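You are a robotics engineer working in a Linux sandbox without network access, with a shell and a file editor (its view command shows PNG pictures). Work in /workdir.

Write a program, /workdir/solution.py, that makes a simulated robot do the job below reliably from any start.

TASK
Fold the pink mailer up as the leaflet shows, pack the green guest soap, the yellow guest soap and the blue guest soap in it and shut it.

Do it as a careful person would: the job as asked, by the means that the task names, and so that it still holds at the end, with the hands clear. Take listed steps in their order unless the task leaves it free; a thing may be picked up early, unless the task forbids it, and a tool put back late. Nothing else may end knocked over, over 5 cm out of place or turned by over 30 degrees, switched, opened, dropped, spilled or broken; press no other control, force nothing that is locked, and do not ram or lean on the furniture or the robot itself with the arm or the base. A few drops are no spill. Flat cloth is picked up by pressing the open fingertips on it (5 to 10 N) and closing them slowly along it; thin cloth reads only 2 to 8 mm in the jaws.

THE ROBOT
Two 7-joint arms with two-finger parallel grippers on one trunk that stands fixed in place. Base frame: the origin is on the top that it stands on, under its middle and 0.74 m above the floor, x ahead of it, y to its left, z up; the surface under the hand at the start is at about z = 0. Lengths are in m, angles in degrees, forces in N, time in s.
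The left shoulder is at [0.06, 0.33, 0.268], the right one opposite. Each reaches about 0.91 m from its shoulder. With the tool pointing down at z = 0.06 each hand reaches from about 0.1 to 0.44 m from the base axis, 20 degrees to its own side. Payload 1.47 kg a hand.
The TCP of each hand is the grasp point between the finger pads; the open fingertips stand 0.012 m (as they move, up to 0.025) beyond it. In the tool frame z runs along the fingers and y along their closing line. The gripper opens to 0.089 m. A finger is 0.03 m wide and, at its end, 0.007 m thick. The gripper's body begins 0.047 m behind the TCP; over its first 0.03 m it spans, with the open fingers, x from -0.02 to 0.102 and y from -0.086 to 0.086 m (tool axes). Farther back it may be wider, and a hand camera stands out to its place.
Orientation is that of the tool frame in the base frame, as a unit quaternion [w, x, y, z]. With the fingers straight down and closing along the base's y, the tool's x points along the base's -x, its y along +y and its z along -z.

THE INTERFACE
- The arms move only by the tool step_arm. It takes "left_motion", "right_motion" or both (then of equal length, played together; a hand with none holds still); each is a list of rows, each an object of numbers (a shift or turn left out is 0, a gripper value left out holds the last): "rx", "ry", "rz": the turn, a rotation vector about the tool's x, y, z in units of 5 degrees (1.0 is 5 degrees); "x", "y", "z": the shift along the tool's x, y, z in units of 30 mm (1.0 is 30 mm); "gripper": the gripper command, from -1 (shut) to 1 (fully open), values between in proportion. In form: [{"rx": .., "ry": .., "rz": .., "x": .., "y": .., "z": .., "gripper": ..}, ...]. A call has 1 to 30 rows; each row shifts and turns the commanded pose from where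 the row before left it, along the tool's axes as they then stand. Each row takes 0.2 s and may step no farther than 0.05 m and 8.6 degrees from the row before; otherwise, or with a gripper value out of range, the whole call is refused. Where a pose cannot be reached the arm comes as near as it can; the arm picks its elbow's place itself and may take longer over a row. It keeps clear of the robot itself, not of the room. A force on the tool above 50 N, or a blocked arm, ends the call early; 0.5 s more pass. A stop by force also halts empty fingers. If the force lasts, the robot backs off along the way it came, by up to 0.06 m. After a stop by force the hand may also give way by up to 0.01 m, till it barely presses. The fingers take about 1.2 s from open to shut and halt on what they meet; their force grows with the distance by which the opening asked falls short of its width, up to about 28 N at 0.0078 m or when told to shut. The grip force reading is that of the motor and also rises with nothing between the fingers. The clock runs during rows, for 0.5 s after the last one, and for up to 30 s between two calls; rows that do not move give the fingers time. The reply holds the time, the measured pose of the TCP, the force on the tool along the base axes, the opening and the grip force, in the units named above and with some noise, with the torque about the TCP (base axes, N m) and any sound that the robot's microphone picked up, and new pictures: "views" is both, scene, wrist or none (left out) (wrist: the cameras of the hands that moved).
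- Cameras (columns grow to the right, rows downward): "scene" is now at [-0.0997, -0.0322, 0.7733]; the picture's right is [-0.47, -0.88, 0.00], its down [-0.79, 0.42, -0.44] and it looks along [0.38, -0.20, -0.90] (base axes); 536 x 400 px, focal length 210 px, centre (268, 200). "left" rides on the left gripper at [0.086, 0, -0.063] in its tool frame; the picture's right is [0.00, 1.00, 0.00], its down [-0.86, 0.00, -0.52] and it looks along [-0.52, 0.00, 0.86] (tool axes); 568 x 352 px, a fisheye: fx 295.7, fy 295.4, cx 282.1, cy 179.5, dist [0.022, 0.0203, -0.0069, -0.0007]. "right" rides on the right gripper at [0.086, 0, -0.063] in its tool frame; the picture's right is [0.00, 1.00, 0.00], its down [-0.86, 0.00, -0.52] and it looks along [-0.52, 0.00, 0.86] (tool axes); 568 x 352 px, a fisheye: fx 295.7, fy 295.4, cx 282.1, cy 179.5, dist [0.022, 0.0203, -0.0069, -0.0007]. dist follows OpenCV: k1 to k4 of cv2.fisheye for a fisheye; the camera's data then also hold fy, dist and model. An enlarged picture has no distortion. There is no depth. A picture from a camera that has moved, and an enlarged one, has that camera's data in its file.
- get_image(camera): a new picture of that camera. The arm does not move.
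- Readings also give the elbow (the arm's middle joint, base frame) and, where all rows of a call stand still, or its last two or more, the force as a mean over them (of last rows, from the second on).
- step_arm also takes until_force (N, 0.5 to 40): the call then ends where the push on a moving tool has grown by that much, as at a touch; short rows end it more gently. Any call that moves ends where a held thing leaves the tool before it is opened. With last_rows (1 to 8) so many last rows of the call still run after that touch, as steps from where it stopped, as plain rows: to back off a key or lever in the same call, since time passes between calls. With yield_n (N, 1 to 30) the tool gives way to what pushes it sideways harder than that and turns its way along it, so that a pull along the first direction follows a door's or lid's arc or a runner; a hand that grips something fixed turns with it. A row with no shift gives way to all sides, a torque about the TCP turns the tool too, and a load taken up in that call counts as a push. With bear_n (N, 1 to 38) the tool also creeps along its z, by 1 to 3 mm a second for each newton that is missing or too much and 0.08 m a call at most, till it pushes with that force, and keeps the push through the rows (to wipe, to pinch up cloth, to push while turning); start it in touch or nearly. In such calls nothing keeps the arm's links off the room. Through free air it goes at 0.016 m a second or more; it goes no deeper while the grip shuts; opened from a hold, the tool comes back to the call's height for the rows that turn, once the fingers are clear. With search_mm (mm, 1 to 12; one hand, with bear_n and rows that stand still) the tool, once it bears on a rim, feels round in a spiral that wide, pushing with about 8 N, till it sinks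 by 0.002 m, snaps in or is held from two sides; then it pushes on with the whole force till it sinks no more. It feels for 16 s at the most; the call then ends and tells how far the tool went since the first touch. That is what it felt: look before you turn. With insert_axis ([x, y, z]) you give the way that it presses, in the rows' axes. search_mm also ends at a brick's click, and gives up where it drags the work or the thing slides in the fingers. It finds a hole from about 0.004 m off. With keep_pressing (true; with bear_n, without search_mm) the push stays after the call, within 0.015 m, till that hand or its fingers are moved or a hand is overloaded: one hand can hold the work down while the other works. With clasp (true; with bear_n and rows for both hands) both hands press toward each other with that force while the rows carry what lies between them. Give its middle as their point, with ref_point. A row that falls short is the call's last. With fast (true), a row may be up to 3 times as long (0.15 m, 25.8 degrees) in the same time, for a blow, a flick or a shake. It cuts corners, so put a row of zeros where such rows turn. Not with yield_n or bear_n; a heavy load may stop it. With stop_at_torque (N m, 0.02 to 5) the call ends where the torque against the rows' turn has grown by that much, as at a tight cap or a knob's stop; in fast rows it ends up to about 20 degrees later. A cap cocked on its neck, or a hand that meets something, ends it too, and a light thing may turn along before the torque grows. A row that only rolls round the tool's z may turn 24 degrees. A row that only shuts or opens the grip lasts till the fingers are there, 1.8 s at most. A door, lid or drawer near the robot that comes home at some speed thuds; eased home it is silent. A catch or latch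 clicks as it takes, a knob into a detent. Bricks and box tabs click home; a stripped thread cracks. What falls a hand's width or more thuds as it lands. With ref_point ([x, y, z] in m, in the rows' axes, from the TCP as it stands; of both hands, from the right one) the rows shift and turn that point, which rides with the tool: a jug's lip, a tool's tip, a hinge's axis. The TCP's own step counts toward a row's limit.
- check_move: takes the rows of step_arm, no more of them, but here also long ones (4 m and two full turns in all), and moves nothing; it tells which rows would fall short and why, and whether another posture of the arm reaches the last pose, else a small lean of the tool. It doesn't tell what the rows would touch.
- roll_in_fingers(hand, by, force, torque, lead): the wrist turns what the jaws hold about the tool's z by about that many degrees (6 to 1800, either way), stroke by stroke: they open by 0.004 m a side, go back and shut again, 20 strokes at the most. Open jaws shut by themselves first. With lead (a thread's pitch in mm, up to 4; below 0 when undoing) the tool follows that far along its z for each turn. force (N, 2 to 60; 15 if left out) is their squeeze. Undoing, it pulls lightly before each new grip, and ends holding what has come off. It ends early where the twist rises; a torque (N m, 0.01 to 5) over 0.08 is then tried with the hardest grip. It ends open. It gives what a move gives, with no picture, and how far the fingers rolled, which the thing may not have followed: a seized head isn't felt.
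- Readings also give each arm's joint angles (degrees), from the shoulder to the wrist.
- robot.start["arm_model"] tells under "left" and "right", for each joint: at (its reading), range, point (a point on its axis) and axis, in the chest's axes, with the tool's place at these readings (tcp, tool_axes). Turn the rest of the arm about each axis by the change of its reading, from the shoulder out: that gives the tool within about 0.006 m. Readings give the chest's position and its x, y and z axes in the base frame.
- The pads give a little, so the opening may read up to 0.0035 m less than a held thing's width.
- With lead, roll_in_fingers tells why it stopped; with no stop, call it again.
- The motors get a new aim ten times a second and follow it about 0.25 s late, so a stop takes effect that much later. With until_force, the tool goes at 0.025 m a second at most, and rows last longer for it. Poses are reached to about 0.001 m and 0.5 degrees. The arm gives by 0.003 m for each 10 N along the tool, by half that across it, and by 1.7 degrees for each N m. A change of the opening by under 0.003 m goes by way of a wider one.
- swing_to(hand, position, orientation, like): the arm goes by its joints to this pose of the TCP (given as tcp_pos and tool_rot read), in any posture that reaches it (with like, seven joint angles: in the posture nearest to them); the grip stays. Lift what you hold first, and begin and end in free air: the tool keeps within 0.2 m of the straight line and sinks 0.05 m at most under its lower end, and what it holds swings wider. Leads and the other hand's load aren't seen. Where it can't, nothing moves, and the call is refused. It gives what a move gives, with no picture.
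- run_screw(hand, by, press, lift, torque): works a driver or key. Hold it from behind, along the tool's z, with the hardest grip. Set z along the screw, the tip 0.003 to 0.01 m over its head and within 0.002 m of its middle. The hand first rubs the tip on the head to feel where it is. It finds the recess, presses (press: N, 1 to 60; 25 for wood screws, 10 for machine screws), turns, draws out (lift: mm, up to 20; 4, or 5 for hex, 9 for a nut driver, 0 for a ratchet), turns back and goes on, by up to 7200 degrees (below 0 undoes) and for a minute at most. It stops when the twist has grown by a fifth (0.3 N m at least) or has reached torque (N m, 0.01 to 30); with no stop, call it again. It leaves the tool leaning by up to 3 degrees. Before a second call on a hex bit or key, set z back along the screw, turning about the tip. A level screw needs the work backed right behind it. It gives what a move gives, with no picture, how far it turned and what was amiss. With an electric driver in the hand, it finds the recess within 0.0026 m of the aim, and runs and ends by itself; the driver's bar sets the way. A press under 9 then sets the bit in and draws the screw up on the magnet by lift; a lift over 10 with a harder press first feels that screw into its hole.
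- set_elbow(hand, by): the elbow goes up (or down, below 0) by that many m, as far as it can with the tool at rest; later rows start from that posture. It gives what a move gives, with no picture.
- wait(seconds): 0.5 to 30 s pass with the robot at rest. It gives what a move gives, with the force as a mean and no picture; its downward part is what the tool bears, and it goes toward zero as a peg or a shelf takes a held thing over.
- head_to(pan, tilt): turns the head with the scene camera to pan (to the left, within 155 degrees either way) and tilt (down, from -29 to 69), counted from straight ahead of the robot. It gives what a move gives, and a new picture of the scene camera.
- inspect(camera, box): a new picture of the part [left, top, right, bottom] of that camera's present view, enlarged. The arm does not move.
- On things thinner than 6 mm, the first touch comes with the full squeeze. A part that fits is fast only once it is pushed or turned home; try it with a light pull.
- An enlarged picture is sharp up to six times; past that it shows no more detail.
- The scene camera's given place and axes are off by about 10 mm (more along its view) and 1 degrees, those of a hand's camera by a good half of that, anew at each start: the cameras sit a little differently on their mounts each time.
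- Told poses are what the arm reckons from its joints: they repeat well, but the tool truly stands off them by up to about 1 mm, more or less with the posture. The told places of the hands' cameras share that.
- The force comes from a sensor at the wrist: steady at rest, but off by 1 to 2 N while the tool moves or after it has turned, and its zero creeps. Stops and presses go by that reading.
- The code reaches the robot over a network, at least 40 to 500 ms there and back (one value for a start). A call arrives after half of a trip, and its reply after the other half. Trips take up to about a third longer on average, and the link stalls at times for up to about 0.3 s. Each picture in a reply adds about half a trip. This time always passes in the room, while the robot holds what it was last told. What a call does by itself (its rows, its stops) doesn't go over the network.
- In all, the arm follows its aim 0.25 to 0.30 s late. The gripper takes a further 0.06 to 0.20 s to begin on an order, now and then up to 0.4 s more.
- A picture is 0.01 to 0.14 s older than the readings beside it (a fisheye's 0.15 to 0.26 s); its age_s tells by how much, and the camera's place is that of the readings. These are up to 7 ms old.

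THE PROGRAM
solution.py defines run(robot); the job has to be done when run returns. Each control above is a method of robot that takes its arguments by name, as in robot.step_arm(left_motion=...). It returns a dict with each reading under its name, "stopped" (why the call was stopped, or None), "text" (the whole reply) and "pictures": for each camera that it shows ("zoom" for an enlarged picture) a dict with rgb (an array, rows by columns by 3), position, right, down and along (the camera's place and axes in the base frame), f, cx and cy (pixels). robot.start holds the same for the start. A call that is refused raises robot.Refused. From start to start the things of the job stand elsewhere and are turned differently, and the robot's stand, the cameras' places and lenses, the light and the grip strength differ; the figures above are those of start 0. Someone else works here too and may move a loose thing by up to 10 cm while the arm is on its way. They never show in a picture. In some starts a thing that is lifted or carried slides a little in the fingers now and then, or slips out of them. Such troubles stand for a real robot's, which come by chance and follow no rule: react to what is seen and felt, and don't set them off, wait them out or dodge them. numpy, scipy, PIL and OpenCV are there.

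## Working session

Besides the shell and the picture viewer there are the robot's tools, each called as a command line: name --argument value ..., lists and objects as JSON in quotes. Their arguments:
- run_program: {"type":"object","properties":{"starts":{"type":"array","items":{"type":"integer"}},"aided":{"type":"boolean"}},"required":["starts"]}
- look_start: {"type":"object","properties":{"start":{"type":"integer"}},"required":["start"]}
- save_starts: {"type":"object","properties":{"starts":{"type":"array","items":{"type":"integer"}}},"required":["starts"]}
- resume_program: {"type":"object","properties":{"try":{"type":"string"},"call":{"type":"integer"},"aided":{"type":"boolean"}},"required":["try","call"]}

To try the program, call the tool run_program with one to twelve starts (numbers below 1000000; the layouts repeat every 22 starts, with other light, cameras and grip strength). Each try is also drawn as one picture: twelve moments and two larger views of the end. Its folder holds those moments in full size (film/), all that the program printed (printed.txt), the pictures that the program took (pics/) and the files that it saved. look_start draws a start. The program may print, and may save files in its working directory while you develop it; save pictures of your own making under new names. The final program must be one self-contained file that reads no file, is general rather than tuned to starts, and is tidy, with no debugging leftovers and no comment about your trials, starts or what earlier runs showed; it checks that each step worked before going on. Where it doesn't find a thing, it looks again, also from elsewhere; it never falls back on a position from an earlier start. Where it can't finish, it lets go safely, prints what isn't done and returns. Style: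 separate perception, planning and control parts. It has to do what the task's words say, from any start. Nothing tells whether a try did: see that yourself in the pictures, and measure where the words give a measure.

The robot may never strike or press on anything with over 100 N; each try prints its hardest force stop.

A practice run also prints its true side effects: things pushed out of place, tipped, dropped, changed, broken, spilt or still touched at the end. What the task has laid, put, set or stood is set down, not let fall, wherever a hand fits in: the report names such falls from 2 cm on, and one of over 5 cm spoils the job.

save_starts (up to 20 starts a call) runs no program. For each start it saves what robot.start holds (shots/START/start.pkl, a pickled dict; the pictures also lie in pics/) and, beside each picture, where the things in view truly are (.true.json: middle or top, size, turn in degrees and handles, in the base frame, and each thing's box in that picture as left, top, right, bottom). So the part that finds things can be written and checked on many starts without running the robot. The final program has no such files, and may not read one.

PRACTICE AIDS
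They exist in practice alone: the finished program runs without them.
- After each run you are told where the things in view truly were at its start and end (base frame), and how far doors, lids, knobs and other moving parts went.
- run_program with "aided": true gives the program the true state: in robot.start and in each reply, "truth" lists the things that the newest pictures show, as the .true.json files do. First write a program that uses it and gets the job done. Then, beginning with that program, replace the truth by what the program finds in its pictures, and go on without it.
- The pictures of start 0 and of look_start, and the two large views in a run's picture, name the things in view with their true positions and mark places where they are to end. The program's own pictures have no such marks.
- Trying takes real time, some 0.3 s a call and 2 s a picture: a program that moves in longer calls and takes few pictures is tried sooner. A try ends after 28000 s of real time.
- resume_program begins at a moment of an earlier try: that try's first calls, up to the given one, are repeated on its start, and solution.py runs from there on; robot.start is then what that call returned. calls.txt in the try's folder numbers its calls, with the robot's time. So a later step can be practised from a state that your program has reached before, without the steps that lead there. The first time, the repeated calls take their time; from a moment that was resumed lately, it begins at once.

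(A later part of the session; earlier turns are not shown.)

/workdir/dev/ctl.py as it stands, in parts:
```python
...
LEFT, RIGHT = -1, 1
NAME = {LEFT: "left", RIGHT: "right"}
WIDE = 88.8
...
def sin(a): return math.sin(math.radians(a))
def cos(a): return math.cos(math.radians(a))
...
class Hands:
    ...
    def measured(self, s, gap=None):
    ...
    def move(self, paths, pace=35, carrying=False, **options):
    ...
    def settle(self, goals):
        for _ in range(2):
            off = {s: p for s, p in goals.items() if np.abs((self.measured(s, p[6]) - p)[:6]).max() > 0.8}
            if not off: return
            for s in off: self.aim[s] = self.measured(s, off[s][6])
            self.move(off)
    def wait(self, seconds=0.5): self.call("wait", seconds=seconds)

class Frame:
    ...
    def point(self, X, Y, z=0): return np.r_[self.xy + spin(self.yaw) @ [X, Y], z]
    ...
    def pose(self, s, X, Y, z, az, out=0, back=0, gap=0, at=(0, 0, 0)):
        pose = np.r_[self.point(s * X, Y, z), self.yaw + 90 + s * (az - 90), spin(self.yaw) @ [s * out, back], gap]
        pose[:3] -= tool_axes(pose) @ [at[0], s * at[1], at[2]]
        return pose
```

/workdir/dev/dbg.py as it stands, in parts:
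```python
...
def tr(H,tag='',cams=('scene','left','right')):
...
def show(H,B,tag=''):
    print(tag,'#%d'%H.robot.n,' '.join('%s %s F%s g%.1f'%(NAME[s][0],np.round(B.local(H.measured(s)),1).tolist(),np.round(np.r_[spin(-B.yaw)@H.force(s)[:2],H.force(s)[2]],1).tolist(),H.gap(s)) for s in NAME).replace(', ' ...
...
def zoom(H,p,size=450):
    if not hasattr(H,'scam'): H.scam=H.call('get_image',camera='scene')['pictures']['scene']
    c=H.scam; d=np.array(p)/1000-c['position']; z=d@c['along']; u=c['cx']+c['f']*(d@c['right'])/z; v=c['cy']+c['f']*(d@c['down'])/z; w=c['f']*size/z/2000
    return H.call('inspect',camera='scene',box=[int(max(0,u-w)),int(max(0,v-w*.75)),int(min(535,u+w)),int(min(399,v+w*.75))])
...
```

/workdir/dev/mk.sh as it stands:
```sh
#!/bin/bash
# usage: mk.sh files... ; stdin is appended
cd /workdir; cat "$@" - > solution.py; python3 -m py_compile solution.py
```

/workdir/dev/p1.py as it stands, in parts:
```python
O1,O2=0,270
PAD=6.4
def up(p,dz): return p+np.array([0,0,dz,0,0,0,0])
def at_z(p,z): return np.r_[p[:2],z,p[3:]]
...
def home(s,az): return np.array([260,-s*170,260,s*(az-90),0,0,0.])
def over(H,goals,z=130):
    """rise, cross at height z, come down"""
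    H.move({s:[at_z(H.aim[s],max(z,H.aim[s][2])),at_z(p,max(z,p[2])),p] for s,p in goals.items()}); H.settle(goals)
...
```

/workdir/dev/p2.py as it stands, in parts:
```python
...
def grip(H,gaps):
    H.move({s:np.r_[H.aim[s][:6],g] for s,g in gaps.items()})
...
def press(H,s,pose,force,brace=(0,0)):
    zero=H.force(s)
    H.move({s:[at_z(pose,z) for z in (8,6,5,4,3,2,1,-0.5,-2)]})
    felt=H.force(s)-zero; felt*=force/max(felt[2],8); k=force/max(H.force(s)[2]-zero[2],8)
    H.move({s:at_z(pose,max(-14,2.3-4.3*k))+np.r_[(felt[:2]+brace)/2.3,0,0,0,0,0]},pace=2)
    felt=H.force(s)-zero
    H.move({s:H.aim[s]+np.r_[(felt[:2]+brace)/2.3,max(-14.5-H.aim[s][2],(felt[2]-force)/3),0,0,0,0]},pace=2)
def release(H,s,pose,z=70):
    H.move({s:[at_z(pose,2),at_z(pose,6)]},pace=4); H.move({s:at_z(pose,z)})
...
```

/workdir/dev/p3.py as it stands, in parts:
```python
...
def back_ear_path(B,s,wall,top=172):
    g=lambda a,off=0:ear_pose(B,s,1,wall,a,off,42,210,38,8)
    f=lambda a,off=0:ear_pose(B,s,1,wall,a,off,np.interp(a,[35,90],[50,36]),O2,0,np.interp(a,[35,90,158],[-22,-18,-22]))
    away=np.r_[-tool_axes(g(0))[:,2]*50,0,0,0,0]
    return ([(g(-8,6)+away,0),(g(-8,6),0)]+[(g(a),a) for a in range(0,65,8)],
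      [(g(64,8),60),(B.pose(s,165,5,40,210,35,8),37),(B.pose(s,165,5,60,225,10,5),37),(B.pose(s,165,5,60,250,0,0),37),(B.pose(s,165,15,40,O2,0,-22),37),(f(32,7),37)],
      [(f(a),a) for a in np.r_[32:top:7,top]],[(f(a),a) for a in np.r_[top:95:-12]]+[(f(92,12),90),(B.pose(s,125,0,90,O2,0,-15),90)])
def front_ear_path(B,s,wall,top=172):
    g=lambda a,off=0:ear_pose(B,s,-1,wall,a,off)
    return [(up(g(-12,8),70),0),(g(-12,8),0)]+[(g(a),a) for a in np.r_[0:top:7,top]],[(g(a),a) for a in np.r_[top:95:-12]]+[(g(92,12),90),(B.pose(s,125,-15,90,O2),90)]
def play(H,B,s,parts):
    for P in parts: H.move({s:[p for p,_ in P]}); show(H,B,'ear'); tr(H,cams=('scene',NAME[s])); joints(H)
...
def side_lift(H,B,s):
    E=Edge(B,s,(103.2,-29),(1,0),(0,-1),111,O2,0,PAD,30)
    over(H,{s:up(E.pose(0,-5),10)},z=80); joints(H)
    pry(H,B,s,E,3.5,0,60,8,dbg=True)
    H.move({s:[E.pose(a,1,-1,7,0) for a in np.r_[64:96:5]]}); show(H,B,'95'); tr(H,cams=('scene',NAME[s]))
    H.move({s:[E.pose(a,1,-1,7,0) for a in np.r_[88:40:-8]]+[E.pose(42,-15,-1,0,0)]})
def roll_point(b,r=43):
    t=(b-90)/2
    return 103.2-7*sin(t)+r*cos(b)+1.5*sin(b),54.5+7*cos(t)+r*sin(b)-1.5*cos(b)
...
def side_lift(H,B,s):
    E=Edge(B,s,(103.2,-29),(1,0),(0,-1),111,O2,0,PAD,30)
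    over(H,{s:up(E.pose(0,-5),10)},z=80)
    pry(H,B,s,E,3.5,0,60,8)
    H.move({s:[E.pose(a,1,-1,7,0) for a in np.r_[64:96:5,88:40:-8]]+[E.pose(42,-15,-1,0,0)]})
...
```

View /tmp/m.png

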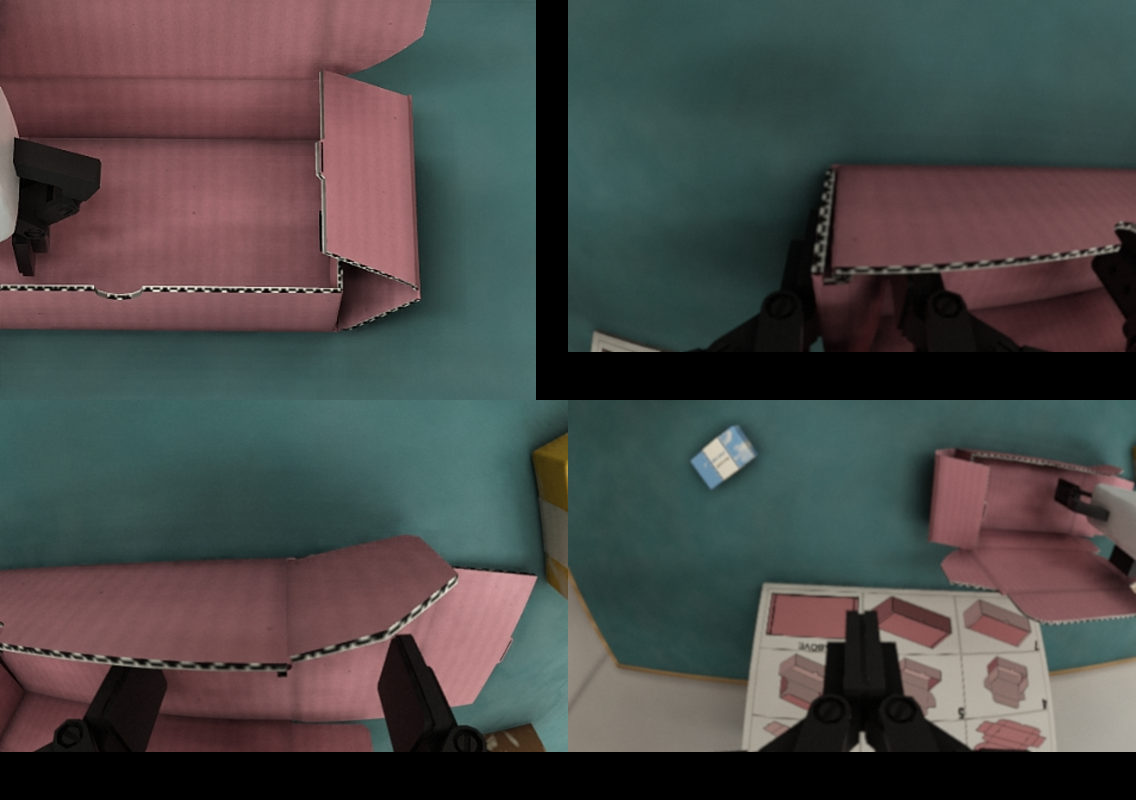

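```bash
cd /workdir && sed -n '308,318p' runs/049_start16/calls.txt | cut -c1-150; dev/mk.sh dev/ctl.py dev/dbg.py dev/p1.py dev/p2.py dev/p3.py <<'EOF'
def side_roll(H,B,s,hold,Y=-24):
    G=54
    c=lambda X,z,g=G:B.pose(s,X,Y,z,O2,gap=g)
    far=lambda X,z:c(X+G/2+PAD,z)
    flap=lambda a,off=0:far(103.2+111*cos(a)+1.5+off,111*sin(a)-7)
    H.move({s:[up(flap(42,12),30)]}); grip(H,{s:G}); H.move({s:flap(42,12)})
    def st(tag): show(H,B,tag); tr(H,cams=('scene',NAME[s]))
    H.move({s:[flap(a) for a in range(42,92,6)]+[far(*roll_point(b,np.interp(b,[100,180],[38,48]))) for b in range(100,181,8)]})
    H.move({s:[c(82,z) for z in (54,48,42)]}); release(H,-s,hold,20)
    for g,z in ((38,30),(38,7)):
        H.move({s:[c(105.5-g/2,H.aim[s][2]-1,H.aim[s][6]),c(105.5-g/2,H.aim[s][2]-2,g),c(105.5-g/2,z,g)]},pace=2.5); st('g%d'%g)
    for g in (26,18,0):
        H.move({s:[c(105-max(g,10)/2,7,H.aim[s][6]),c(105-max(g,10)/2,7,g)]},pace=2.5); H.wait(1); st('g%d'%g)
    H.move({s:c(99.7,2,0)},pace=2); st('down')
    grip(H,{s:25}); st('open')
def main(H):
    B=tr(H); H.aim[LEFT][6]=WIDE
    H.move({LEFT:up(H.aim[LEFT],25)},pace=5); hold=B.pose(LEFT,80,-22,12,O2,gap=WIDE); H.settle({LEFT:hold}); press(H,LEFT,hold,20)
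    H.move({RIGHT:up(H.aim[RIGHT],40)}); H.move({RIGHT:B.pose(RIGHT,220,-20,120,O2)})
    side_roll(H,B,RIGHT,hold,-24)
    H.move({RIGHT:[up(H.aim[RIGHT],100)]}); tr(H); H.move({RIGHT:home(RIGHT,O2)}); zoom(H,B.point(80,0,30),250)
EOF
```

```text
308 564.8 s step_arm
309 565.1 s get_image
310 565.5 s get_image
311 567.3 s step_arm
312 567.6 s get_image
313 568.0 s get_image
314 570.0 s step_arm
315 570.3 s get_image
316 570.8 s get_image
317 573.6 s step_arm
318 573.9 s get_image
```

resume_program --try "048_start16" --call 271 --aided true

```text
start 16: the program ran to its end; ended at 582 s after 50 calls; force stops 0; side effects: none; picture: runs/050_start16/film.png
truly, at the start (base frame, m): pink mailer middle [0.143, -0.045, 0.002], turned -88.0 degrees; green guest soap middle [0.342, 0.171, 0.01], turned -135.0 degrees; pink mailer inside top [0.147, -0.045, 0.003], turned -88.0 degrees; yellow guest soap middle [0.182, 0.256, 0.01], turned 6.0 degrees; blue guest soap middle [0.217, -0.326, 0.01], turned 120.0 degrees; mailer leaflet middle [0.503, -0.093, 0.133], turned -92.0 degrees; coffee soap bar middle [0.378, 0.33, 0.029], turned -92.0 degrees; pink mailer right lid wing middle [0.303, -0.15, 0.002], turned to 0.0 degrees (shut 90.0, open 0.0); pink mailer left lid wing middle [0.294, 0.072, 0.002], turned to 0.0 degrees (shut 90.0, open 0.0); pink mailer right back ear middle [0.225, -0.164, 0.002], turned to 0.0 degrees (shut 90.0, open 0.0); pink mailer tuck flap middle [0.371, -0.036, 0.002], turned to -0.0 degrees (shut 90.0, open 0.0); pink mailer lid middle [0.298, -0.039, 0.002], turned to -0.0 degrees (shut 90.0, open 0.0); pink mailer back wall middle [0.222, -0.042, 0.002], turned to -0.0 degrees (shut 90.0, open 0.0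); pink mailer left back ear middle [0.215, 0.08, 0.002], turned to 0.0 degrees (shut 90.0, open 0.0); pink mailer right outer wall middle [0.149, -0.175, 0.002], turned to -0.0 degrees (shut 90.0, open 0.0); pink mailer right wall top middle [0.15, -0.205, 0.002], turned to 0.0 degrees (shut 90.0, open 0.0)
truly, at the end (base frame, m): pink mailer middle [0.261, 0.067, 0.002], turned -90.0 degrees; green guest soap middle [0.251, 0.5, 0.01], turned -135.0 degrees; pink mailer inside top [0.265, 0.067, 0.003], turned -90.0 degrees; yellow guest soap middle [0.174, 0.283, 0.01], turned 32.0 degrees; blue guest soap middle [0.217, -0.326, 0.01], turned 120.0 degrees; pink mailer left front ear middle [0.203, 0.189, 0.026], turned to -13.1 degrees (shut 90.0, open 0.0); pink mailer left outer wall middle [0.261, 0.197, 0.002], turned to 0.1 degrees (shut 90.0, open 0.0); pink mailer front wall middle [0.208, 0.067, 0.028], turned to 87.5 degrees (shut 90.0, open 0.0); pink mailer left wall top middle [0.261, 0.227, 0.002], turned to 0.2 degrees (shut 90.0, open 0.0); pink mailer left back ear middle [0.317, 0.189, 0.026], turned to -7.6 degrees (shut 90.0, open 0.0); pink mailer left lid wing middle [0.312, 0.178, 0.105], turned to -0.4 degrees (shut 90.0, open 0.0); pink mailer back wall middle [0.314, 0.067, 0.028], turned to 86.3 degrees (shut 90.0, open 0.0); pink mailer left inner wall middle [0.261, 0.256, 0.002], turned to 0.0 degrees (shut 90.0, open 0.0); pink mailer lid middle [0.312, 0.067, 0.104], turned to 7.8 degrees (shut 90.0, open 0.0); pink mailer right inner wall middle [0.261, -0.03, 0.03], turned to 101.7 degrees (shut 90.0, open 0.0); pink mailer tuck flap middle [0.307, 0.067, 0.177], turned to 1.3 degrees (shut 90.0, open 0.0)
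truly, parts that move: pink mailer right lid wing turns from 90 (shut) to 0 (open) degrees: 0 at the start, 0 to 0 on the way, 0 at the end; pink mailer left lid wing turns from 90 (shut) to 0 (open) degrees: 0 at the start, -0.4 to 0 on the way, -0.4 at the end; pink mailer right back ear turns from 90 (shut) to 0 (open) degrees: 0 at the start, 0 to 96.7 on the way, 89.4 at the end; pink mailer tuck flap turns from 90 (shut) to 0 (open) degrees: -0 at the start, -0 to 1.3 on the way, 1.3 at the end; pink mailer lid turns from 90 (shut) to 0 (open) degrees: -0 at the start, -0 to 8.2 on the way, 7.8 at the end; pink mailer back wall turns from 90 (shut) to 0 (open) degrees: -0 at the start, -0 to 86.5 on the way, 86.3 at the end; pink mailer left back ear turns from 90 (shut) to 0 (open) degrees: 0 at the start, -7.7 to 0 on the way, -7.6 at the end; pink mailer right outer wall turns from 90 (shut) to 0 (open) degrees: -0 at the start, -0 to 90.7 on the way, 89.6 at the end
   T  #3 ([0.26, 0.065, 0.002], -90.0, 0) BW=86 FW=88 L=8 LBE=-8 LFE=-13 RFE=102 ROW=39
  #19 stopped in row 7 (right hand): the held thing left the tool; the commanded pose is now the measured one
g38 #20 l [-80.3,-21.9,20.2] F[0.7,0.2,-0.3] g88.5 r [85.9,-23.4,31.2] F[0.4,1.5,2.8] g38.1
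   T  #22 ([0.259, 0.065, 0.002], -90.0, 0) BW=86 FW=88 LBE=-8 LFE=-13 RBE=96 RFE=97 RIW=30 ROW=91 RWT=97
g38 #23 l [-80.3,-21.9,20.2] F[0.6,-0.0,-0.2] g88.5 r [85.6,-23.6,8.5] F[0.8,0.4,3.8] g38.1
   T  #25 ([0.259, 0.066, 0.002], -90.0, 0) FW=88 LBE=-8 LFE=-13 RBE=94 RFE=94 RIW=50 ROW=91 RWT=98
g26 #27 l [-80.3,-21.9,20.2] F[0.5,-0.1,-0.2] g88.5 r [91.6,-23.7,7.4] F[0.4,0.4,0.4] g27.6
   T  #29 ([0.26, 0.065, 0.002], -90.0, 0) FW=88 LBE=-8 LFE=-13 RBE=91 RFE=92 RIW=60 ROW=90 RWT=98
g18 #31 l [-80.3,-21.9,20.2] F[0.5,-0.3,-0.2] g88.5 r [95.5,-23.2,7.8] F[1.1,1.1,2.8] g21.6
   T  #33 ([0.26, 0.064, 0.002], -90.0, 0) FW=88 LBE=-8 LFE=-13 RBE=89 RFE=89 RIW=82 ROW=89 RWT=84
g0 #35 l [-80.3,-21.9,20.2] F[0.5,-0.4,-0.0] g88.5 r [99.4,-23.5,7.6] F[1.1,-0.1,4.0] g9.3
   T  #37 ([0.261, 0.066, 0.002], -90.0, 0) FW=88 LBE=-8 LFE=-13 RBE=90 RFE=90 RIW=110 ROW=90 RWT=70
down #38 l [-80.3,-21.9,20.2] F[0.5,-0.4,-0.2] g88.5 r [99.2,-23.4,7.5] F[5.8,-3.5,18.8] g9.3
   T  #40 ([0.261, 0.066, 0.002], -90.0, 0) FW=88 LBE=-8 LFE=-13 RBE=90 RFE=90 RIW=108 ROW=90 RWT=72
open #41 l [-80.3,-21.9,20.2] F[0.3,0.1,-0.2] g88.5 r [99.5,-23.2,2.8] F[0.0,0.4,1.6] g25.2
   T  #43 ([0.261, 0.067, 0.002], -90.0, 0) FW=88 LBE=-8 LFE=-13 RBE=89 RFE=89 RIW=102 ROW=90 RWT=77
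   T  #47 ([0.261, 0.067, 0.002], -90.0, 0) BW=86 FW=88 LBE=-8 LFE=-13 RFE=89 RIW=102 ROW=90 RWT=77
```

```bash
cd /workdir
dev/mk.sh dev/ctl.py dev/dbg.py dev/p1.py dev/p2.py dev/p3.py <<'EOF'
def main(H):
    B=tr(H); s=RIGHT
    grip(H,{s:0})
    c=lambda z:B.pose(s,97,-22,z,O2)
    over(H,{s:c(70)},z=230)
    for z in (58,56,55,53,51,49):
        H.move({s:c(z)},pace=1.5); show(H,B,'z%d'%z); tr(H,cams=('right',))
    H.move({RIGHT:[up(H.aim[RIGHT],100)]}); tr(H); H.move({RIGHT:home(RIGHT,O2)}); zoom(H,B.point(80,0,30),250)
EOF
```

```text
(no output)
```

resume_program --try "050_start16" --call 318 --aided true

```text
start 16: the program ran to its end; ended at 602 s after 24 calls; force stops 0; side effects: none; picture: runs/051_start16/film.png
truly, at the start (base frame, m): pink mailer middle [0.143, -0.045, 0.002], turned -88.0 degrees; green guest soap middle [0.342, 0.171, 0.01], turned -135.0 degrees; pink mailer inside top [0.147, -0.045, 0.003], turned -88.0 degrees; yellow guest soap middle [0.182, 0.256, 0.01], turned 6.0 degrees; blue guest soap middle [0.217, -0.326, 0.01], turned 120.0 degrees; mailer leaflet middle [0.503, -0.093, 0.133], turned -92.0 degrees; coffee soap bar middle [0.378, 0.33, 0.029], turned -92.0 degrees; pink mailer right lid wing middle [0.303, -0.15, 0.002], turned to 0.0 degrees (shut 90.0, open 0.0); pink mailer left lid wing middle [0.294, 0.072, 0.002], turned to 0.0 degrees (shut 90.0, open 0.0); pink mailer right back ear middle [0.225, -0.164, 0.002], turned to 0.0 degrees (shut 90.0, open 0.0); pink mailer tuck flap middle [0.371, -0.036, 0.002], turned to -0.0 degrees (shut 90.0, open 0.0); pink mailer lid middle [0.298, -0.039, 0.002], turned to -0.0 degrees (shut 90.0, open 0.0); pink mailer back wall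 middle [0.222, -0.042, 0.002], turned to -0.0 degrees (shut 90.0, open 0.0); pink mailer left back ear middle [0.215, 0.08, 0.002], turned to 0.0 degrees (shut 90.0, open 0.0); pink mailer right outer wall middle [0.149, -0.175, 0.002], turned to -0.0 degrees (shut 90.0, open 0.0); pink mailer right wall top middle [0.15, -0.205, 0.002], turned to 0.0 degrees (shut 90.0, open 0.0)
truly, at the end (base frame, m): pink mailer middle [0.261, 0.066, 0.002], turned -90.0 degrees; green guest soap middle [0.251, 0.5, 0.01], turned -135.0 degrees; pink mailer inside top [0.265, 0.066, 0.003], turned -90.0 degrees; yellow guest soap middle [0.174, 0.283, 0.01], turned 32.0 degrees; blue guest soap middle [0.217, -0.326, 0.01], turned 120.0 degrees; pink mailer left front ear middle [0.203, 0.188, 0.026], turned to -13.1 degrees (shut 90.0, open 0.0); pink mailer left outer wall middle [0.261, 0.196, 0.002], turned to 0.1 degrees (shut 90.0, open 0.0); pink mailer front wall middle [0.208, 0.066, 0.028], turned to 87.5 degrees (shut 90.0, open 0.0); pink mailer left wall top middle [0.261, 0.226, 0.002], turned to 0.2 degrees (shut 90.0, open 0.0); pink mailer left back ear middle [0.317, 0.189, 0.026], turned to -7.6 degrees (shut 90.0, open 0.0); pink mailer left lid wing middle [0.312, 0.178, 0.105], turned to -0.4 degrees (shut 90.0, open 0.0); pink mailer back wall middle [0.314, 0.066, 0.028], turned to 86.3 degrees (shut 90.0, open 0.0); pink mailer left inner wall middle [0.261, 0.255, 0.002], turned to 0.0 degrees (shut 90.0, open 0.0); pink mailer lid middle [0.312, 0.066, 0.104], turned to 7.7 degrees (shut 90.0, open 0.0); pink mailer right inner wall middle [0.261, -0.03, 0.028], turned to 85.3 degrees (shut 90.0, open 0.0); pink mailer tuck flap middle [0.307, 0.066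, 0.177], turned to 1.3 degrees (shut 90.0, open 0.0)
truly, parts that move: pink mailer right lid wing turns from 90 (shut) to 0 (open) degrees: 0 at the start, 0 to 0 on the way, 0 at the end; pink mailer left lid wing turns from 90 (shut) to 0 (open) degrees: 0 at the start, -0.4 to 0 on the way, -0.4 at the end; pink mailer right back ear turns from 90 (shut) to 0 (open) degrees: 0 at the start, 0 to 96.7 on the way, 90.4 at the end; pink mailer tuck flap turns from 90 (shut) to 0 (open) degrees: -0 at the start, -0 to 1.3 on the way, 1.3 at the end; pink mailer lid turns from 90 (shut) to 0 (open) degrees: -0 at the start, -0 to 8.2 on the way, 7.7 at the end; pink mailer back wall turns from 90 (shut) to 0 (open) degrees: -0 at the start, -0 to 86.8 on the way, 86.3 at the end; pink mailer left back ear turns from 90 (shut) to 0 (open) degrees: 0 at the start, -7.7 to 0 on the way, -7.6 at the end; pink mailer right outer wall turns from 90 (shut) to 0 (open) degrees: -0 at the start, -0 to 90.7 on the way, 90.5 at the end
   T  #3 ([0.261, 0.067, 0.002], -90.0, 0) BW=86 FW=88 LBE=-8 LFE=-13 RFE=89 RIW=102 ROW=90 RWT=77
z58 #6 l [-78.3,-22.5,20.1] F[0.5,-0.1,-0.4] g88.5 r [97.1,-21.8,57.9] F[-0.1,0.7,0.4] g0.0
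   T  #7 ([0.261, 0.067, 0.002], -90.0, 0) FW=88 LBE=-8 LFE=-13 RBE=89 RFE=89 RIW=102 ROW=90 RWT=77
  #8 heard: click
z56 #8 l [-78.3,-22.5,20.1] F[0.6,-0.2,-0.4] g88.5 r [96.8,-21.8,56.6] F[-0.3,0.8,1.2] g0.0
   T  #9 ([0.261, 0.067, 0.002], -90.0, 0) FW=88 LBE=-8 LFE=-13 RBE=89 RFE=89 RIW=98 ROW=90 RWT=81
z55 #10 l [-78.3,-22.5,20.1] F[0.6,-0.2,-0.6] g88.5 r [96.9,-21.9,56.4] F[0.3,0.2,2.8] g0.0
   T  #11 ([0.261, 0.067, 0.002], -90.0, 0) FW=88 LBE=-8 LFE=-13 RBE=89 RFE=89 RIW=98 ROW=90 RWT=81
z53 #12 l [-78.3,-22.5,20.1] F[0.7,-0.3,-0.2] g88.5 r [95.8,-21.7,56.0] F[0.2,-1.0,6.8] g0.0
   T  #13 ([0.261, 0.067, 0.002], -90.0, 0) FW=88 LBE=-8 LFE=-13 RBE=90 RFE=90 RIW=97 ROW=90 RWT=82
z51 #14 l [-78.3,-22.5,20.1] F[0.8,-0.3,-0.4] g88.5 r [95.8,-21.7,55.1] F[1.4,-2.3,10.0] g0.0
   T  #15 ([0.261, 0.067, 0.002], -90.0, 0) FW=88 LBE=-8 LFE=-13 RBE=90 RFE=90 RIW=91 ROW=90 RWT=88
z49 #16 l [-78.3,-22.5,20.1] F[0.6,-0.4,-0.5] g88.5 r [95.8,-21.5,54.6] F[3.2,-3.4,14.7] g0.0
   T  #17 ([0.261, 0.067, 0.002], -90.0, 0) FW=88 LBE=-8 LFE=-13 RBE=90 RFE=91 RIW=85 ROW=90 RWT=94
   T  #21 ([0.261, 0.066, 0.002], -90.0, 0) BW=86 FW=88 LBE=-8 LFE=-13 RWT=94
```

```bash
cd /workdir; sed -n '/^def main/,$p' runs/047_start16/solution.py; sed -n '/^def main/,$p' runs/048_start16/solution.py; sed -n '/^def main/,$p' runs/042_start16/solution.py; tail -4 runs/051_start16/calls.txt
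```

```text
def main(H):
    B=tr(H); front_over(H,B,RIGHT,78); H.move({s:[at_z(H.aim[s],230),home(s,O2)] for s in NAME}); B=tr(H)
    carry_tuck(H,LEFT,B,Frame(262,65,-90),78,8); H.move({LEFT:at_z(H.aim[LEFT],240)}); grip(H,{LEFT:0}); B=tr(H)
    back_over(H,B,RIGHT,84); B=tr(H); bw=fw=87
    hold=B.pose(LEFT,80,-20,12,O2,gap=WIDE); P=back_ear_path(B,RIGHT,bw)
    over(H,{LEFT:hold},z=240); over(H,{RIGHT:P[0][0][0]},z=240); press(H,LEFT,hold,20)
    play(H,B,RIGHT,[sum(P,[])]); play(H,B,RIGHT,[sum(front_ear_path(B,RIGHT,fw),[])])
    restore(H,B,RIGHT); B=tr(H); side_lift(H,B,RIGHT); B=tr(H)
    side_roll(H,B,RIGHT,hold)
    H.move({RIGHT:[up(H.aim[RIGHT],100),home(RIGHT,O2)]}); tr(H); zoom(H,B.point(80,0,30),250)
def main(H):
    B=tr(H); bw=fw=87
    hold=B.pose(LEFT,80,-20,12,O2,gap=WIDE); P=back_ear_path(B,RIGHT,bw)
    over(H,{LEFT:hold},z=240); over(H,{RIGHT:P[0][0][0]},z=240); press(H,LEFT,hold,20)
    for P in (P,front_ear_path(B,RIGHT,fw)):
        play(H,B,RIGHT,[sum(P[:-1],[])]); H.wait(5); play(H,B,RIGHT,P[-1:])
    side_lift(H,B,RIGHT); B=tr(H); restore(H,B,RIGHT); B=tr(H); H.move({RIGHT:up(H.aim[RIGHT],40)}); H.move({RIGHT:B.pose(RIGHT,220,-20,120,O2)})
    side_roll(H,B,RIGHT,hold)
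    H.move({RIGHT:[up(H.aim[RIGHT],100),home(RIGHT,O2)]}); tr(H); zoom(H,B.point(80,0,30),250)
def joints(H): pass
def main(H):
    B=tr(H)
    front_over(H,B,RIGHT,23); tr(H)
    H.move({s:[at_z(H.aim[s],230),home(s,O2)] for s in NAME}); tr(H); zoom(H,B.point(0,0,50))
339 595.8 s get_image
340 598.0 s step_arm
341 598.3 s inspect
342 601.5 s head_to
```

```bash
cd /workdir && cat >> dev/p3.py <<'EOF'
def side_roll(H,B,s,Y=-24):
    G=54
    c=lambda X,z,g=G:B.pose(s,X,Y,z,O2,gap=g)
    far=lambda X,z:c(X+G/2+PAD,z)
    flap=lambda a,off=0:far(103.2+111*cos(a)+1.5+off,111*sin(a)-7)
    H.move({s:[up(flap(42,12),30)]}); grip(H,{s:G}); H.move({s:flap(42,12)})
    def st(tag): show(H,B,tag); tr(H,cams=('scene',NAME[s]))
    H.move({s:[flap(a) for a in range(42,92,6)]+[far(*roll_point(b,np.interp(b,[100,180],[38,48]))) for b in range(100,181,8)]+[c(82,z) for z in (54,48,42)]})
    H.move({s:[c(86.5,41),c(86.5,40,38),c(86.5,7,38)]},pace=2.5); st('low')
    for g in (26,18,0):
        H.move({s:[c(105-max(g,10)/2,7,H.aim[s][6]),c(105-max(g,10)/2,7,g)]},pace=2.5)
    st('shut'); grip(H,{s:25}); H.move({s:c(99.7,70,25)}); grip(H,{s:0}); H.move({s:[c(97,62,0),c(97,51.5,0),c(97,62,0)]},pace=1.5); st('click')
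    H.move({s:c(97,100,0)})
def restore(H,B,s):
    tip=lambda r,a:B.pose(s,60,51.5+r*cos(a),r*sin(a),O2,at=(15,0,0))
    H.move({s:[at_z(H.aim[s],230),tip(245,65),tip(185,62)]}); H.move({s:[tip(185,a) for a in np.r_[66:100:4,100]]})
    H.move({s:[tip(185,a) for a in np.r_[96:80:-4]]+[tip(230,82)]})
    f=lambda Y,z:B.pose(s,70,Y-15,z,O2)
    H.move({s:[f(-75,230),f(-75,42)]}); H.move({s:f(-50,42)},pace=5); H.move({s:[f(-58,42),f(-70,42),f(-70,120)]})
EOF
dev/mk.sh dev/ctl.py dev/dbg.py dev/p1.py dev/p2.py dev/p3.py <<'EOF'
def joints(H): pass
def main(H):
    B=tr(H); H.aim[LEFT][6]=WIDE; H.move({LEFT:[up(H.aim[LEFT],100),home(LEFT,O2)]}); grip(H,{LEFT:0,RIGHT:30})
    L=Frame(260,-60,-90)
    g=lambda F,z,gap:F.pose(RIGHT,99.7,-22,z,O2,gap=gap)
    over(H,{RIGHT:g(B,18,30)},z=240); grip(H,{RIGHT:0}); H.move({RIGHT:[g(B,19,0),g(L,19,0),g(L,16,0)]},pace=8); show(H,L,'hold')
    B=tr(H); s=LEFT; P=back_ear_path(B,s,87)
    over(H,{s:P[0][0][0]},z=240)
    for P in (P,front_ear_path(B,s,87)):
        play(H,B,s,[sum(P[:-1],[])]); H.wait(5); play(H,B,s,P[-1:])
    side_lift(H,B,s); B=tr(H); restore(H,B,s); B=tr(H); H.move({s:B.pose(s,220,-20,120,O2)})
    side_roll(H,B,s)
    grip(H,{RIGHT:30}); H.move({s:[at_z(H.aim[s],100),home(s,O2)] for s in NAME}); tr(H); zoom(H,B.point(0,0,30),350)
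EOF
```

```text
(no output)
```

resume_program --try "051_start16" --call 340 --aided true

```text
start 16: the program ran to its end; ended at 670 s after 34 calls; force stops 1, the hardest at 50 N; side effects: mailer right side is still touched; mailer right inner is still touched; picture: runs/052_start16/film.png
truly, at the start (base frame, m): pink mailer middle [0.143, -0.045, 0.002], turned -88.0 degrees; green guest soap middle [0.342, 0.171, 0.01], turned -135.0 degrees; pink mailer inside top [0.147, -0.045, 0.003], turned -88.0 degrees; yellow guest soap middle [0.182, 0.256, 0.01], turned 6.0 degrees; blue guest soap middle [0.217, -0.326, 0.01], turned 120.0 degrees; mailer leaflet middle [0.503, -0.093, 0.133], turned -92.0 degrees; coffee soap bar middle [0.378, 0.33, 0.029], turned -92.0 degrees; pink mailer right lid wing middle [0.303, -0.15, 0.002], turned to 0.0 degrees (shut 90.0, open 0.0); pink mailer left lid wing middle [0.294, 0.072, 0.002], turned to 0.0 degrees (shut 90.0, open 0.0); pink mailer right back ear middle [0.225, -0.164, 0.002], turned to 0.0 degrees (shut 90.0, open 0.0); pink mailer tuck flap middle [0.371, -0.036, 0.002], turned to -0.0 degrees (shut 90.0, open 0.0); pink mailer lid middle [0.298, -0.039, 0.002], turned to -0.0 degrees (shut 90.0, open 0.0); pink mailer back wall middle [0.222, -0.042, 0.002], turned to -0.0 degrees (shut 90.0, open 0.0); pink mailer left back ear middle [0.215, 0.08, 0.002], turned to 0.0 degrees (shut 90.0, open 0.0); pink mailer right outer wall middle [0.149, -0.175, 0.002], turned to -0.0 degrees (shut 90.0, open 0.0); pink mailer right wall top middle [0.15, -0.205, 0.002], turned to 0.0 degrees (shut 90.0, open 0.0)
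truly, at the end (base frame, m): pink mailer middle [0.261, -0.059, 0.002], turned -89.0 degrees; green guest soap middle [0.251, 0.5, 0.01], turned -135.0 degrees; pink mailer inside top [0.265, -0.059, 0.003], turned -89.0 degrees; yellow guest soap middle [0.174, 0.283, 0.01], turned 32.0 degrees; blue guest soap middle [0.217, -0.326, 0.01], turned 120.0 degrees; pink mailer right front ear middle [0.231, -0.159, 0.028], turned to 89.5 degrees (shut 90.0, open 0.0); pink mailer right wall top middle [0.261, -0.158, 0.054], turned to 93.5 degrees (shut 90.0, open 0.0); pink mailer right inner wall middle [0.261, -0.155, 0.028], turned to 87.0 degrees (shut 90.0, open 0.0); pink mailer right outer wall middle [0.261, -0.162, 0.028], turned to 89.9 degrees (shut 90.0, open 0.0); pink mailer left inner wall middle [0.259, 0.13, 0.002], turned to 0.0 degrees (shut 90.0, open 0.0); pink mailer right back ear middle [0.292, -0.158, 0.028], turned to 89.5 degrees (shut 90.0, open 0.0); pink mailer left wall top middle [0.259, 0.101, 0.002], turned to 0.2 degrees (shut 90.0, open 0.0); pink mailer right lid wing middle [0.313, -0.169, 0.105], turned to 0.0 degrees (shut 90.0, open 0.0); pink mailer left outer wall middle [0.259, 0.071, 0.002], turned to 0.3 degrees (shut 90.0, open 0.0); pink mailer front wall middle [0.208, -0.059, 0.028], turned to 87.4 degrees (shut 90.0, open 0.0); pink mailer back wall middle [0.314, -0.058, 0.028], turned to 86.2 degrees (shut 90.0, open 0.0)
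truly, parts that move: pink mailer right lid wing turns from 90 (shut) to 0 (open) degrees: 0 at the start, 0 to 0 on the way, 0 at the end; pink mailer left lid wing turns from 90 (shut) to 0 (open) degrees: 0 at the start, -0.4 to 0 on the way, -0.4 at the end; pink mailer right back ear turns from 90 (shut) to 0 (open) degrees: 0 at the start, 0 to 90.4 on the way, 89.5 at the end; pink mailer tuck flap turns from 90 (shut) to 0 (open) degrees: -0 at the start, -0 to 1.3 on the way, 1.3 at the end; pink mailer lid turns from 90 (shut) to 0 (open) degrees: -0 at the start, -0 to 7.7 on the way, 7.7 at the end; pink mailer back wall turns from 90 (shut) to 0 (open) degrees: -0 at the start, -0 to 86.3 on the way, 86.2 at the end; pink mailer left back ear turns from 90 (shut) to 0 (open) degrees: 0 at the start, -7.6 to 170.1 on the way, 100.3 at the end; pink mailer right outer wall turns from 90 (shut) to 0 (open) degrees: -0 at the start, -0 to 90.5 on the way, 89.9 at the end
   T  #3 ([0.261, 0.066, 0.002], -90.0, 0) BW=86 FW=88 L=8 LBE=-8 LFE=-13 RIW=85
hold #10 l [-230.2,-0.2,260.4] F[0.5,-0.0,-0.1] g0.0 r [99.0,-20.0,17.7] F[-0.4,1.6,1.9] g9.6
   T  #13 ([0.261, -0.058, 0.002], -89.0, 0) BW=86 FW=88 L=8 LFE=-13 RBE=90 RFE=90 RIW=87 ROW=90 RWT=93
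ear #16 l [-66.1,31.8,17.8] F[0.4,-1.4,-0.4] g0.0 r [100.8,-22.4,17.6] F[0.3,0.8,4.9] g9.6
   T  #18 ([0.261, -0.059, 0.002], -90.0, 0) BW=86 L=8 LBE=170 LFE=-13 RBE=90 RFE=90 RIW=87 ROW=90 RWT=94
ear #20 l [-124.8,-0.2,90.3] F[0.3,0.1,-0.7] g0.0 r [100.4,-22.3,17.6] F[0.9,1.0,5.8] g9.6
   T  #22 ([0.261, -0.059, 0.002], -90.0, 0) FW=87 LBE=100 LFE=-13 RBE=90 RFE=90 RIW=87 ROW=90 RWT=94
ear #24 l [-66.8,-29.2,10.7] F[0.3,0.6,-0.6] g0.0 r [100.6,-22.3,17.6] F[0.1,1.3,4.3] g9.6
   T  #26 ([0.26, -0.059, 0.002], -89.0, 0) FW=88 LBE=100 LFE=170 RBE=90 RFE=90 RIW=87 ROW=90 RWT=94
ear #28 l [-125.1,-14.8,90.4] F[1.1,0.3,-0.2] g0.0 r [100.3,-22.3,17.6] F[-0.4,1.2,3.1] g9.6
   T  #30 ([0.26, -0.059, 0.002], -89.0, 0) FW=87 LBE=100 LFE=101 RBE=90 RFE=90 RIW=87 ROW=90 RWT=94
  #33 stopped in row 7 (left hand): the force on the tool passed its limit at 50 N (the readings are from after the stop); the commanded pose is now the measured one
TROUBLE stopped in row 7 (left hand): the force on the tool passed its limit at 50 N (the readings are from after the stop); the commanded pose is now the measured one [195, 467, 422, 294, 219, 209, 135]
```

```bash
cd /workdir && tail -5 runs/052_start16/calls.txt; dev/mk.sh dev/ctl.py dev/dbg.py dev/p1.py dev/p2.py dev/p3.py <<'EOF'
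def main(H):
    B=Frame(260,-59,-89.3); s=LEFT; H.aim[s][6]=0; joints(H); show(H,B); print(H.measured(s).round(1))
    p=H.aim[s].copy()
    for z in (6,3.5,2,1,0,-1,-2,-3):
        H.move({s:at_z(p,z)}); show(H,B,str(z)); joints(H)
    H.move({s:at_z(p,10)})
    H.move({s:[at_z(p,z) for z in (6,3.5,2,1,0,-1,-2)]}); show(H,B,'quick')
EOF
```

```text
370 661.6 s get_image
371 663.8 s step_arm
372 664.8 s step_arm
373 667.2 s step_arm
374 670.2 s head_to
```

resume_program --try "052_start16" --call 372 --aided true

```text
start 16: the program ran to its end; ended at 680 s after 11 calls; force stops 0; side effects: mailer right side is still touched; mailer right inner is still touched; picture: runs/053_start16/film.png
truly, at the start (base frame, m): pink mailer middle [0.143, -0.045, 0.002], turned -88.0 degrees; green guest soap middle [0.342, 0.171, 0.01], turned -135.0 degrees; pink mailer inside top [0.147, -0.045, 0.003], turned -88.0 degrees; yellow guest soap middle [0.182, 0.256, 0.01], turned 6.0 degrees; blue guest soap middle [0.217, -0.326, 0.01], turned 120.0 degrees; mailer leaflet middle [0.503, -0.093, 0.133], turned -92.0 degrees; coffee soap bar middle [0.378, 0.33, 0.029], turned -92.0 degrees; pink mailer right lid wing middle [0.303, -0.15, 0.002], turned to 0.0 degrees (shut 90.0, open 0.0); pink mailer left lid wing middle [0.294, 0.072, 0.002], turned to 0.0 degrees (shut 90.0, open 0.0); pink mailer right back ear middle [0.225, -0.164, 0.002], turned to 0.0 degrees (shut 90.0, open 0.0); pink mailer tuck flap middle [0.371, -0.036, 0.002], turned to -0.0 degrees (shut 90.0, open 0.0); pink mailer lid middle [0.298, -0.039, 0.002], turned to -0.0 degrees (shut 90.0, open 0.0); pink mailer back wall middle [0.222, -0.042, 0.002], turned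 to -0.0 degrees (shut 90.0, open 0.0); pink mailer left back ear middle [0.215, 0.08, 0.002], turned to 0.0 degrees (shut 90.0, open 0.0); pink mailer right outer wall middle [0.149, -0.175, 0.002], turned to -0.0 degrees (shut 90.0, open 0.0); pink mailer right wall top middle [0.15, -0.205, 0.002], turned to 0.0 degrees (shut 90.0, open 0.0)
truly, at the end (base frame, m): pink mailer middle [0.26, -0.059, 0.002], turned -89.0 degrees; pink mailer inside top [0.264, -0.059, 0.003], turned -89.0 degrees; yellow guest soap middle [0.174, 0.283, 0.01], turned 32.0 degrees; blue guest soap middle [0.217, -0.326, 0.01], turned 120.0 degrees; pink mailer right front ear middle [0.231, -0.159, 0.028], turned to 89.5 degrees (shut 90.0, open 0.0); pink mailer right wall top middle [0.261, -0.158, 0.054], turned to 93.5 degrees (shut 90.0, open 0.0); pink mailer right inner wall middle [0.261, -0.155, 0.028], turned to 87.0 degrees (shut 90.0, open 0.0); pink mailer right outer wall middle [0.261, -0.162, 0.028], turned to 89.9 degrees (shut 90.0, open 0.0); pink mailer left inner wall middle [0.259, 0.13, 0.002], turned to 0.0 degrees (shut 90.0, open 0.0); pink mailer right back ear middle [0.292, -0.158, 0.028], turned to 89.5 degrees (shut 90.0, open 0.0); pink mailer left wall top middle [0.259, 0.101, 0.002], turned to 0.2 degrees (shut 90.0, open 0.0); pink mailer right lid wing middle [0.313, -0.169, 0.105], turned to 0.0 degrees (shut 90.0, open 0.0); pink mailer left outer wall middle [0.259, 0.071, 0.002], turned to 0.3 degrees (shut 90.0, open 0.0); pink mailer front wall middle [0.208, -0.059, 0.028], turned to 87.4 degrees (shut 90.0, open 0.0); pink mailer back wall middle [0.314, -0.058, 0.028], turned to 86.2 degrees (shut 90.0, open 0.0); pink mailer left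 front ear middle [0.229, 0.037, 0.028], turned to 101.0 degrees (shut 90.0, open 0.0)
truly, parts that move: pink mailer right lid wing turns from 90 (shut) to 0 (open) degrees: 0 at the start, 0 to 0 on the way, 0 at the end; pink mailer left lid wing turns from 90 (shut) to 0 (open) degrees: 0 at the start, -0.4 to 0 on the way, -0.4 at the end; pink mailer right back ear turns from 90 (shut) to 0 (open) degrees: 0 at the start, 0 to 89.5 on the way, 89.5 at the end; pink mailer tuck flap turns from 90 (shut) to 0 (open) degrees: -0 at the start, -0 to 1.3 on the way, 1.3 at the end; pink mailer lid turns from 90 (shut) to 0 (open) degrees: -0 at the start, -0 to 7.7 on the way, 7.7 at the end; pink mailer back wall turns from 90 (shut) to 0 (open) degrees: -0 at the start, -0 to 86.3 on the way, 86.2 at the end; pink mailer left back ear turns from 90 (shut) to 0 (open) degrees: 0 at the start, -7.6 to 170.1 on the way, 100.3 at the end; pink mailer right outer wall turns from 90 (shut) to 0 (open) degrees: -0 at the start, -0 to 90 on the way, 89.9 at the end
   J [35, -21, 13, 176, 11, 24, -137] [30, -20, 18, 173, 13, 27, -146]
 #0 l [-226.6,-29.0,9.2] F[0.2,-0.0,0.0] g0.0 r [99.9,-21.4,17.4] F[-0.2,1.7,4.2] g9.6
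[ 228.3  167.3    9.2 -174.5   -0.1    0.1    0. ]
6 #1 l [-226.4,-28.7,6.9] F[0.3,-0.1,-0.5] g0.0 r [99.8,-21.4,17.4] F[-0.5,1.4,4.1] g9.6
   J [35, -20, 13, 176, 11, 24, -137] [30, -20, 18, 173, 13, 27, -146]
3.5 #2 l [-226.4,-28.7,3.9] F[0.3,0.3,-0.3] g0.0 r [99.9,-21.4,17.4] F[-0.7,1.5,3.8] g9.6
   J [35, -19, 13, 176, 11, 22, -137] [30, -20, 18, 173, 13, 27, -146]
2 #3 l [-226.6,-28.6,2.9] F[0.4,0.3,-0.5] g0.0 r [99.9,-21.4,17.4] F[-0.7,1.2,4.2] g9.6
   J [35, -19, 13, 176, 11, 22, -137] [30, -20, 18, 173, 13, 27, -146]
1 #4 l [-226.3,-28.6,1.7] F[0.2,0.3,-0.1] g0.0 r [99.9,-21.4,17.4] F[-0.6,1.5,4.0] g9.6
   J [35, -18, 13, 176, 11, 22, -137] [30, -20, 18, 173, 13, 27, -146]
0 #5 l [-226.2,-28.5,0.6] F[0.5,-0.2,-0.6] g0.0 r [99.9,-21.4,17.4] F[-0.3,1.6,4.4] g9.6
   J [35, -18, 13, 176, 11, 21, -137] [30, -20, 18, 173, 13, 27, -146]
-1 #6 l [-226.4,-28.8,0.0] F[0.5,-0.5,0.6] g0.0 r [99.9,-21.4,17.4] F[-0.4,1.2,4.5] g9.6
   J [35, -18, 13, 176, 11, 21, -137] [30, -20, 18, 173, 13, 27, -146]
-2 #7 l [-226.4,-28.8,0.0] F[-0.1,-1.0,3.5] g0.0 r [99.9,-21.4,17.4] F[-0.4,1.5,4.2] g9.6
   J [35, -18, 13, 176, 11, 21, -137] [30, -20, 18, 173, 13, 27, -146]
-3 #8 l [-226.4,-28.8,0.0] F[-1.2,-2.1,6.9] g0.0 r [99.9,-21.4,17.4] F[-0.5,1.4,3.9] g9.6
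   J [35, -17, 13, 176, 11, 21, -137] [30, -20, 18, 173, 13, 27, -146]
quick #10 l [-226.3,-28.6,0.0] F[-0.2,-2.2,5.8] g0.0 r [99.9,-21.4,17.4] F[-0.5,1.5,4.3] g9.6
```

```bash
cd /workdir; cat >> dev/p3.py <<'EOF'
def touch(H,poses,level=0):
    H.move({s:[at_z(p,level+z) for z in np.r_[6,4,3,2.4:-2.1:-0.4]] for s,p in poses.items()})
    return {s:H.measured(s)[2]-level for s in poses}
EOF
dev/mk.sh dev/ctl.py dev/dbg.py dev/p1.py dev/p2.py dev/p3.py <<'EOF'
def joints(H): pass
def main(H):
    B=tr(H); s=LEFT; H.aim[s][6]=0; H.aim[RIGHT][6]=0
    side_lift(H,B,s); B=tr(H); restore(H,B,s); B=tr(H); H.move({s:B.pose(s,220,-20,120,O2)})
    side_roll(H,B,s)
    grip(H,{RIGHT:30}); H.move({s:[at_z(H.aim[s],230),home(s,O2)] for s in NAME}); tr(H); zoom(H,B.point(0,0,30),350)
EOF
```

```text
(no output)
```

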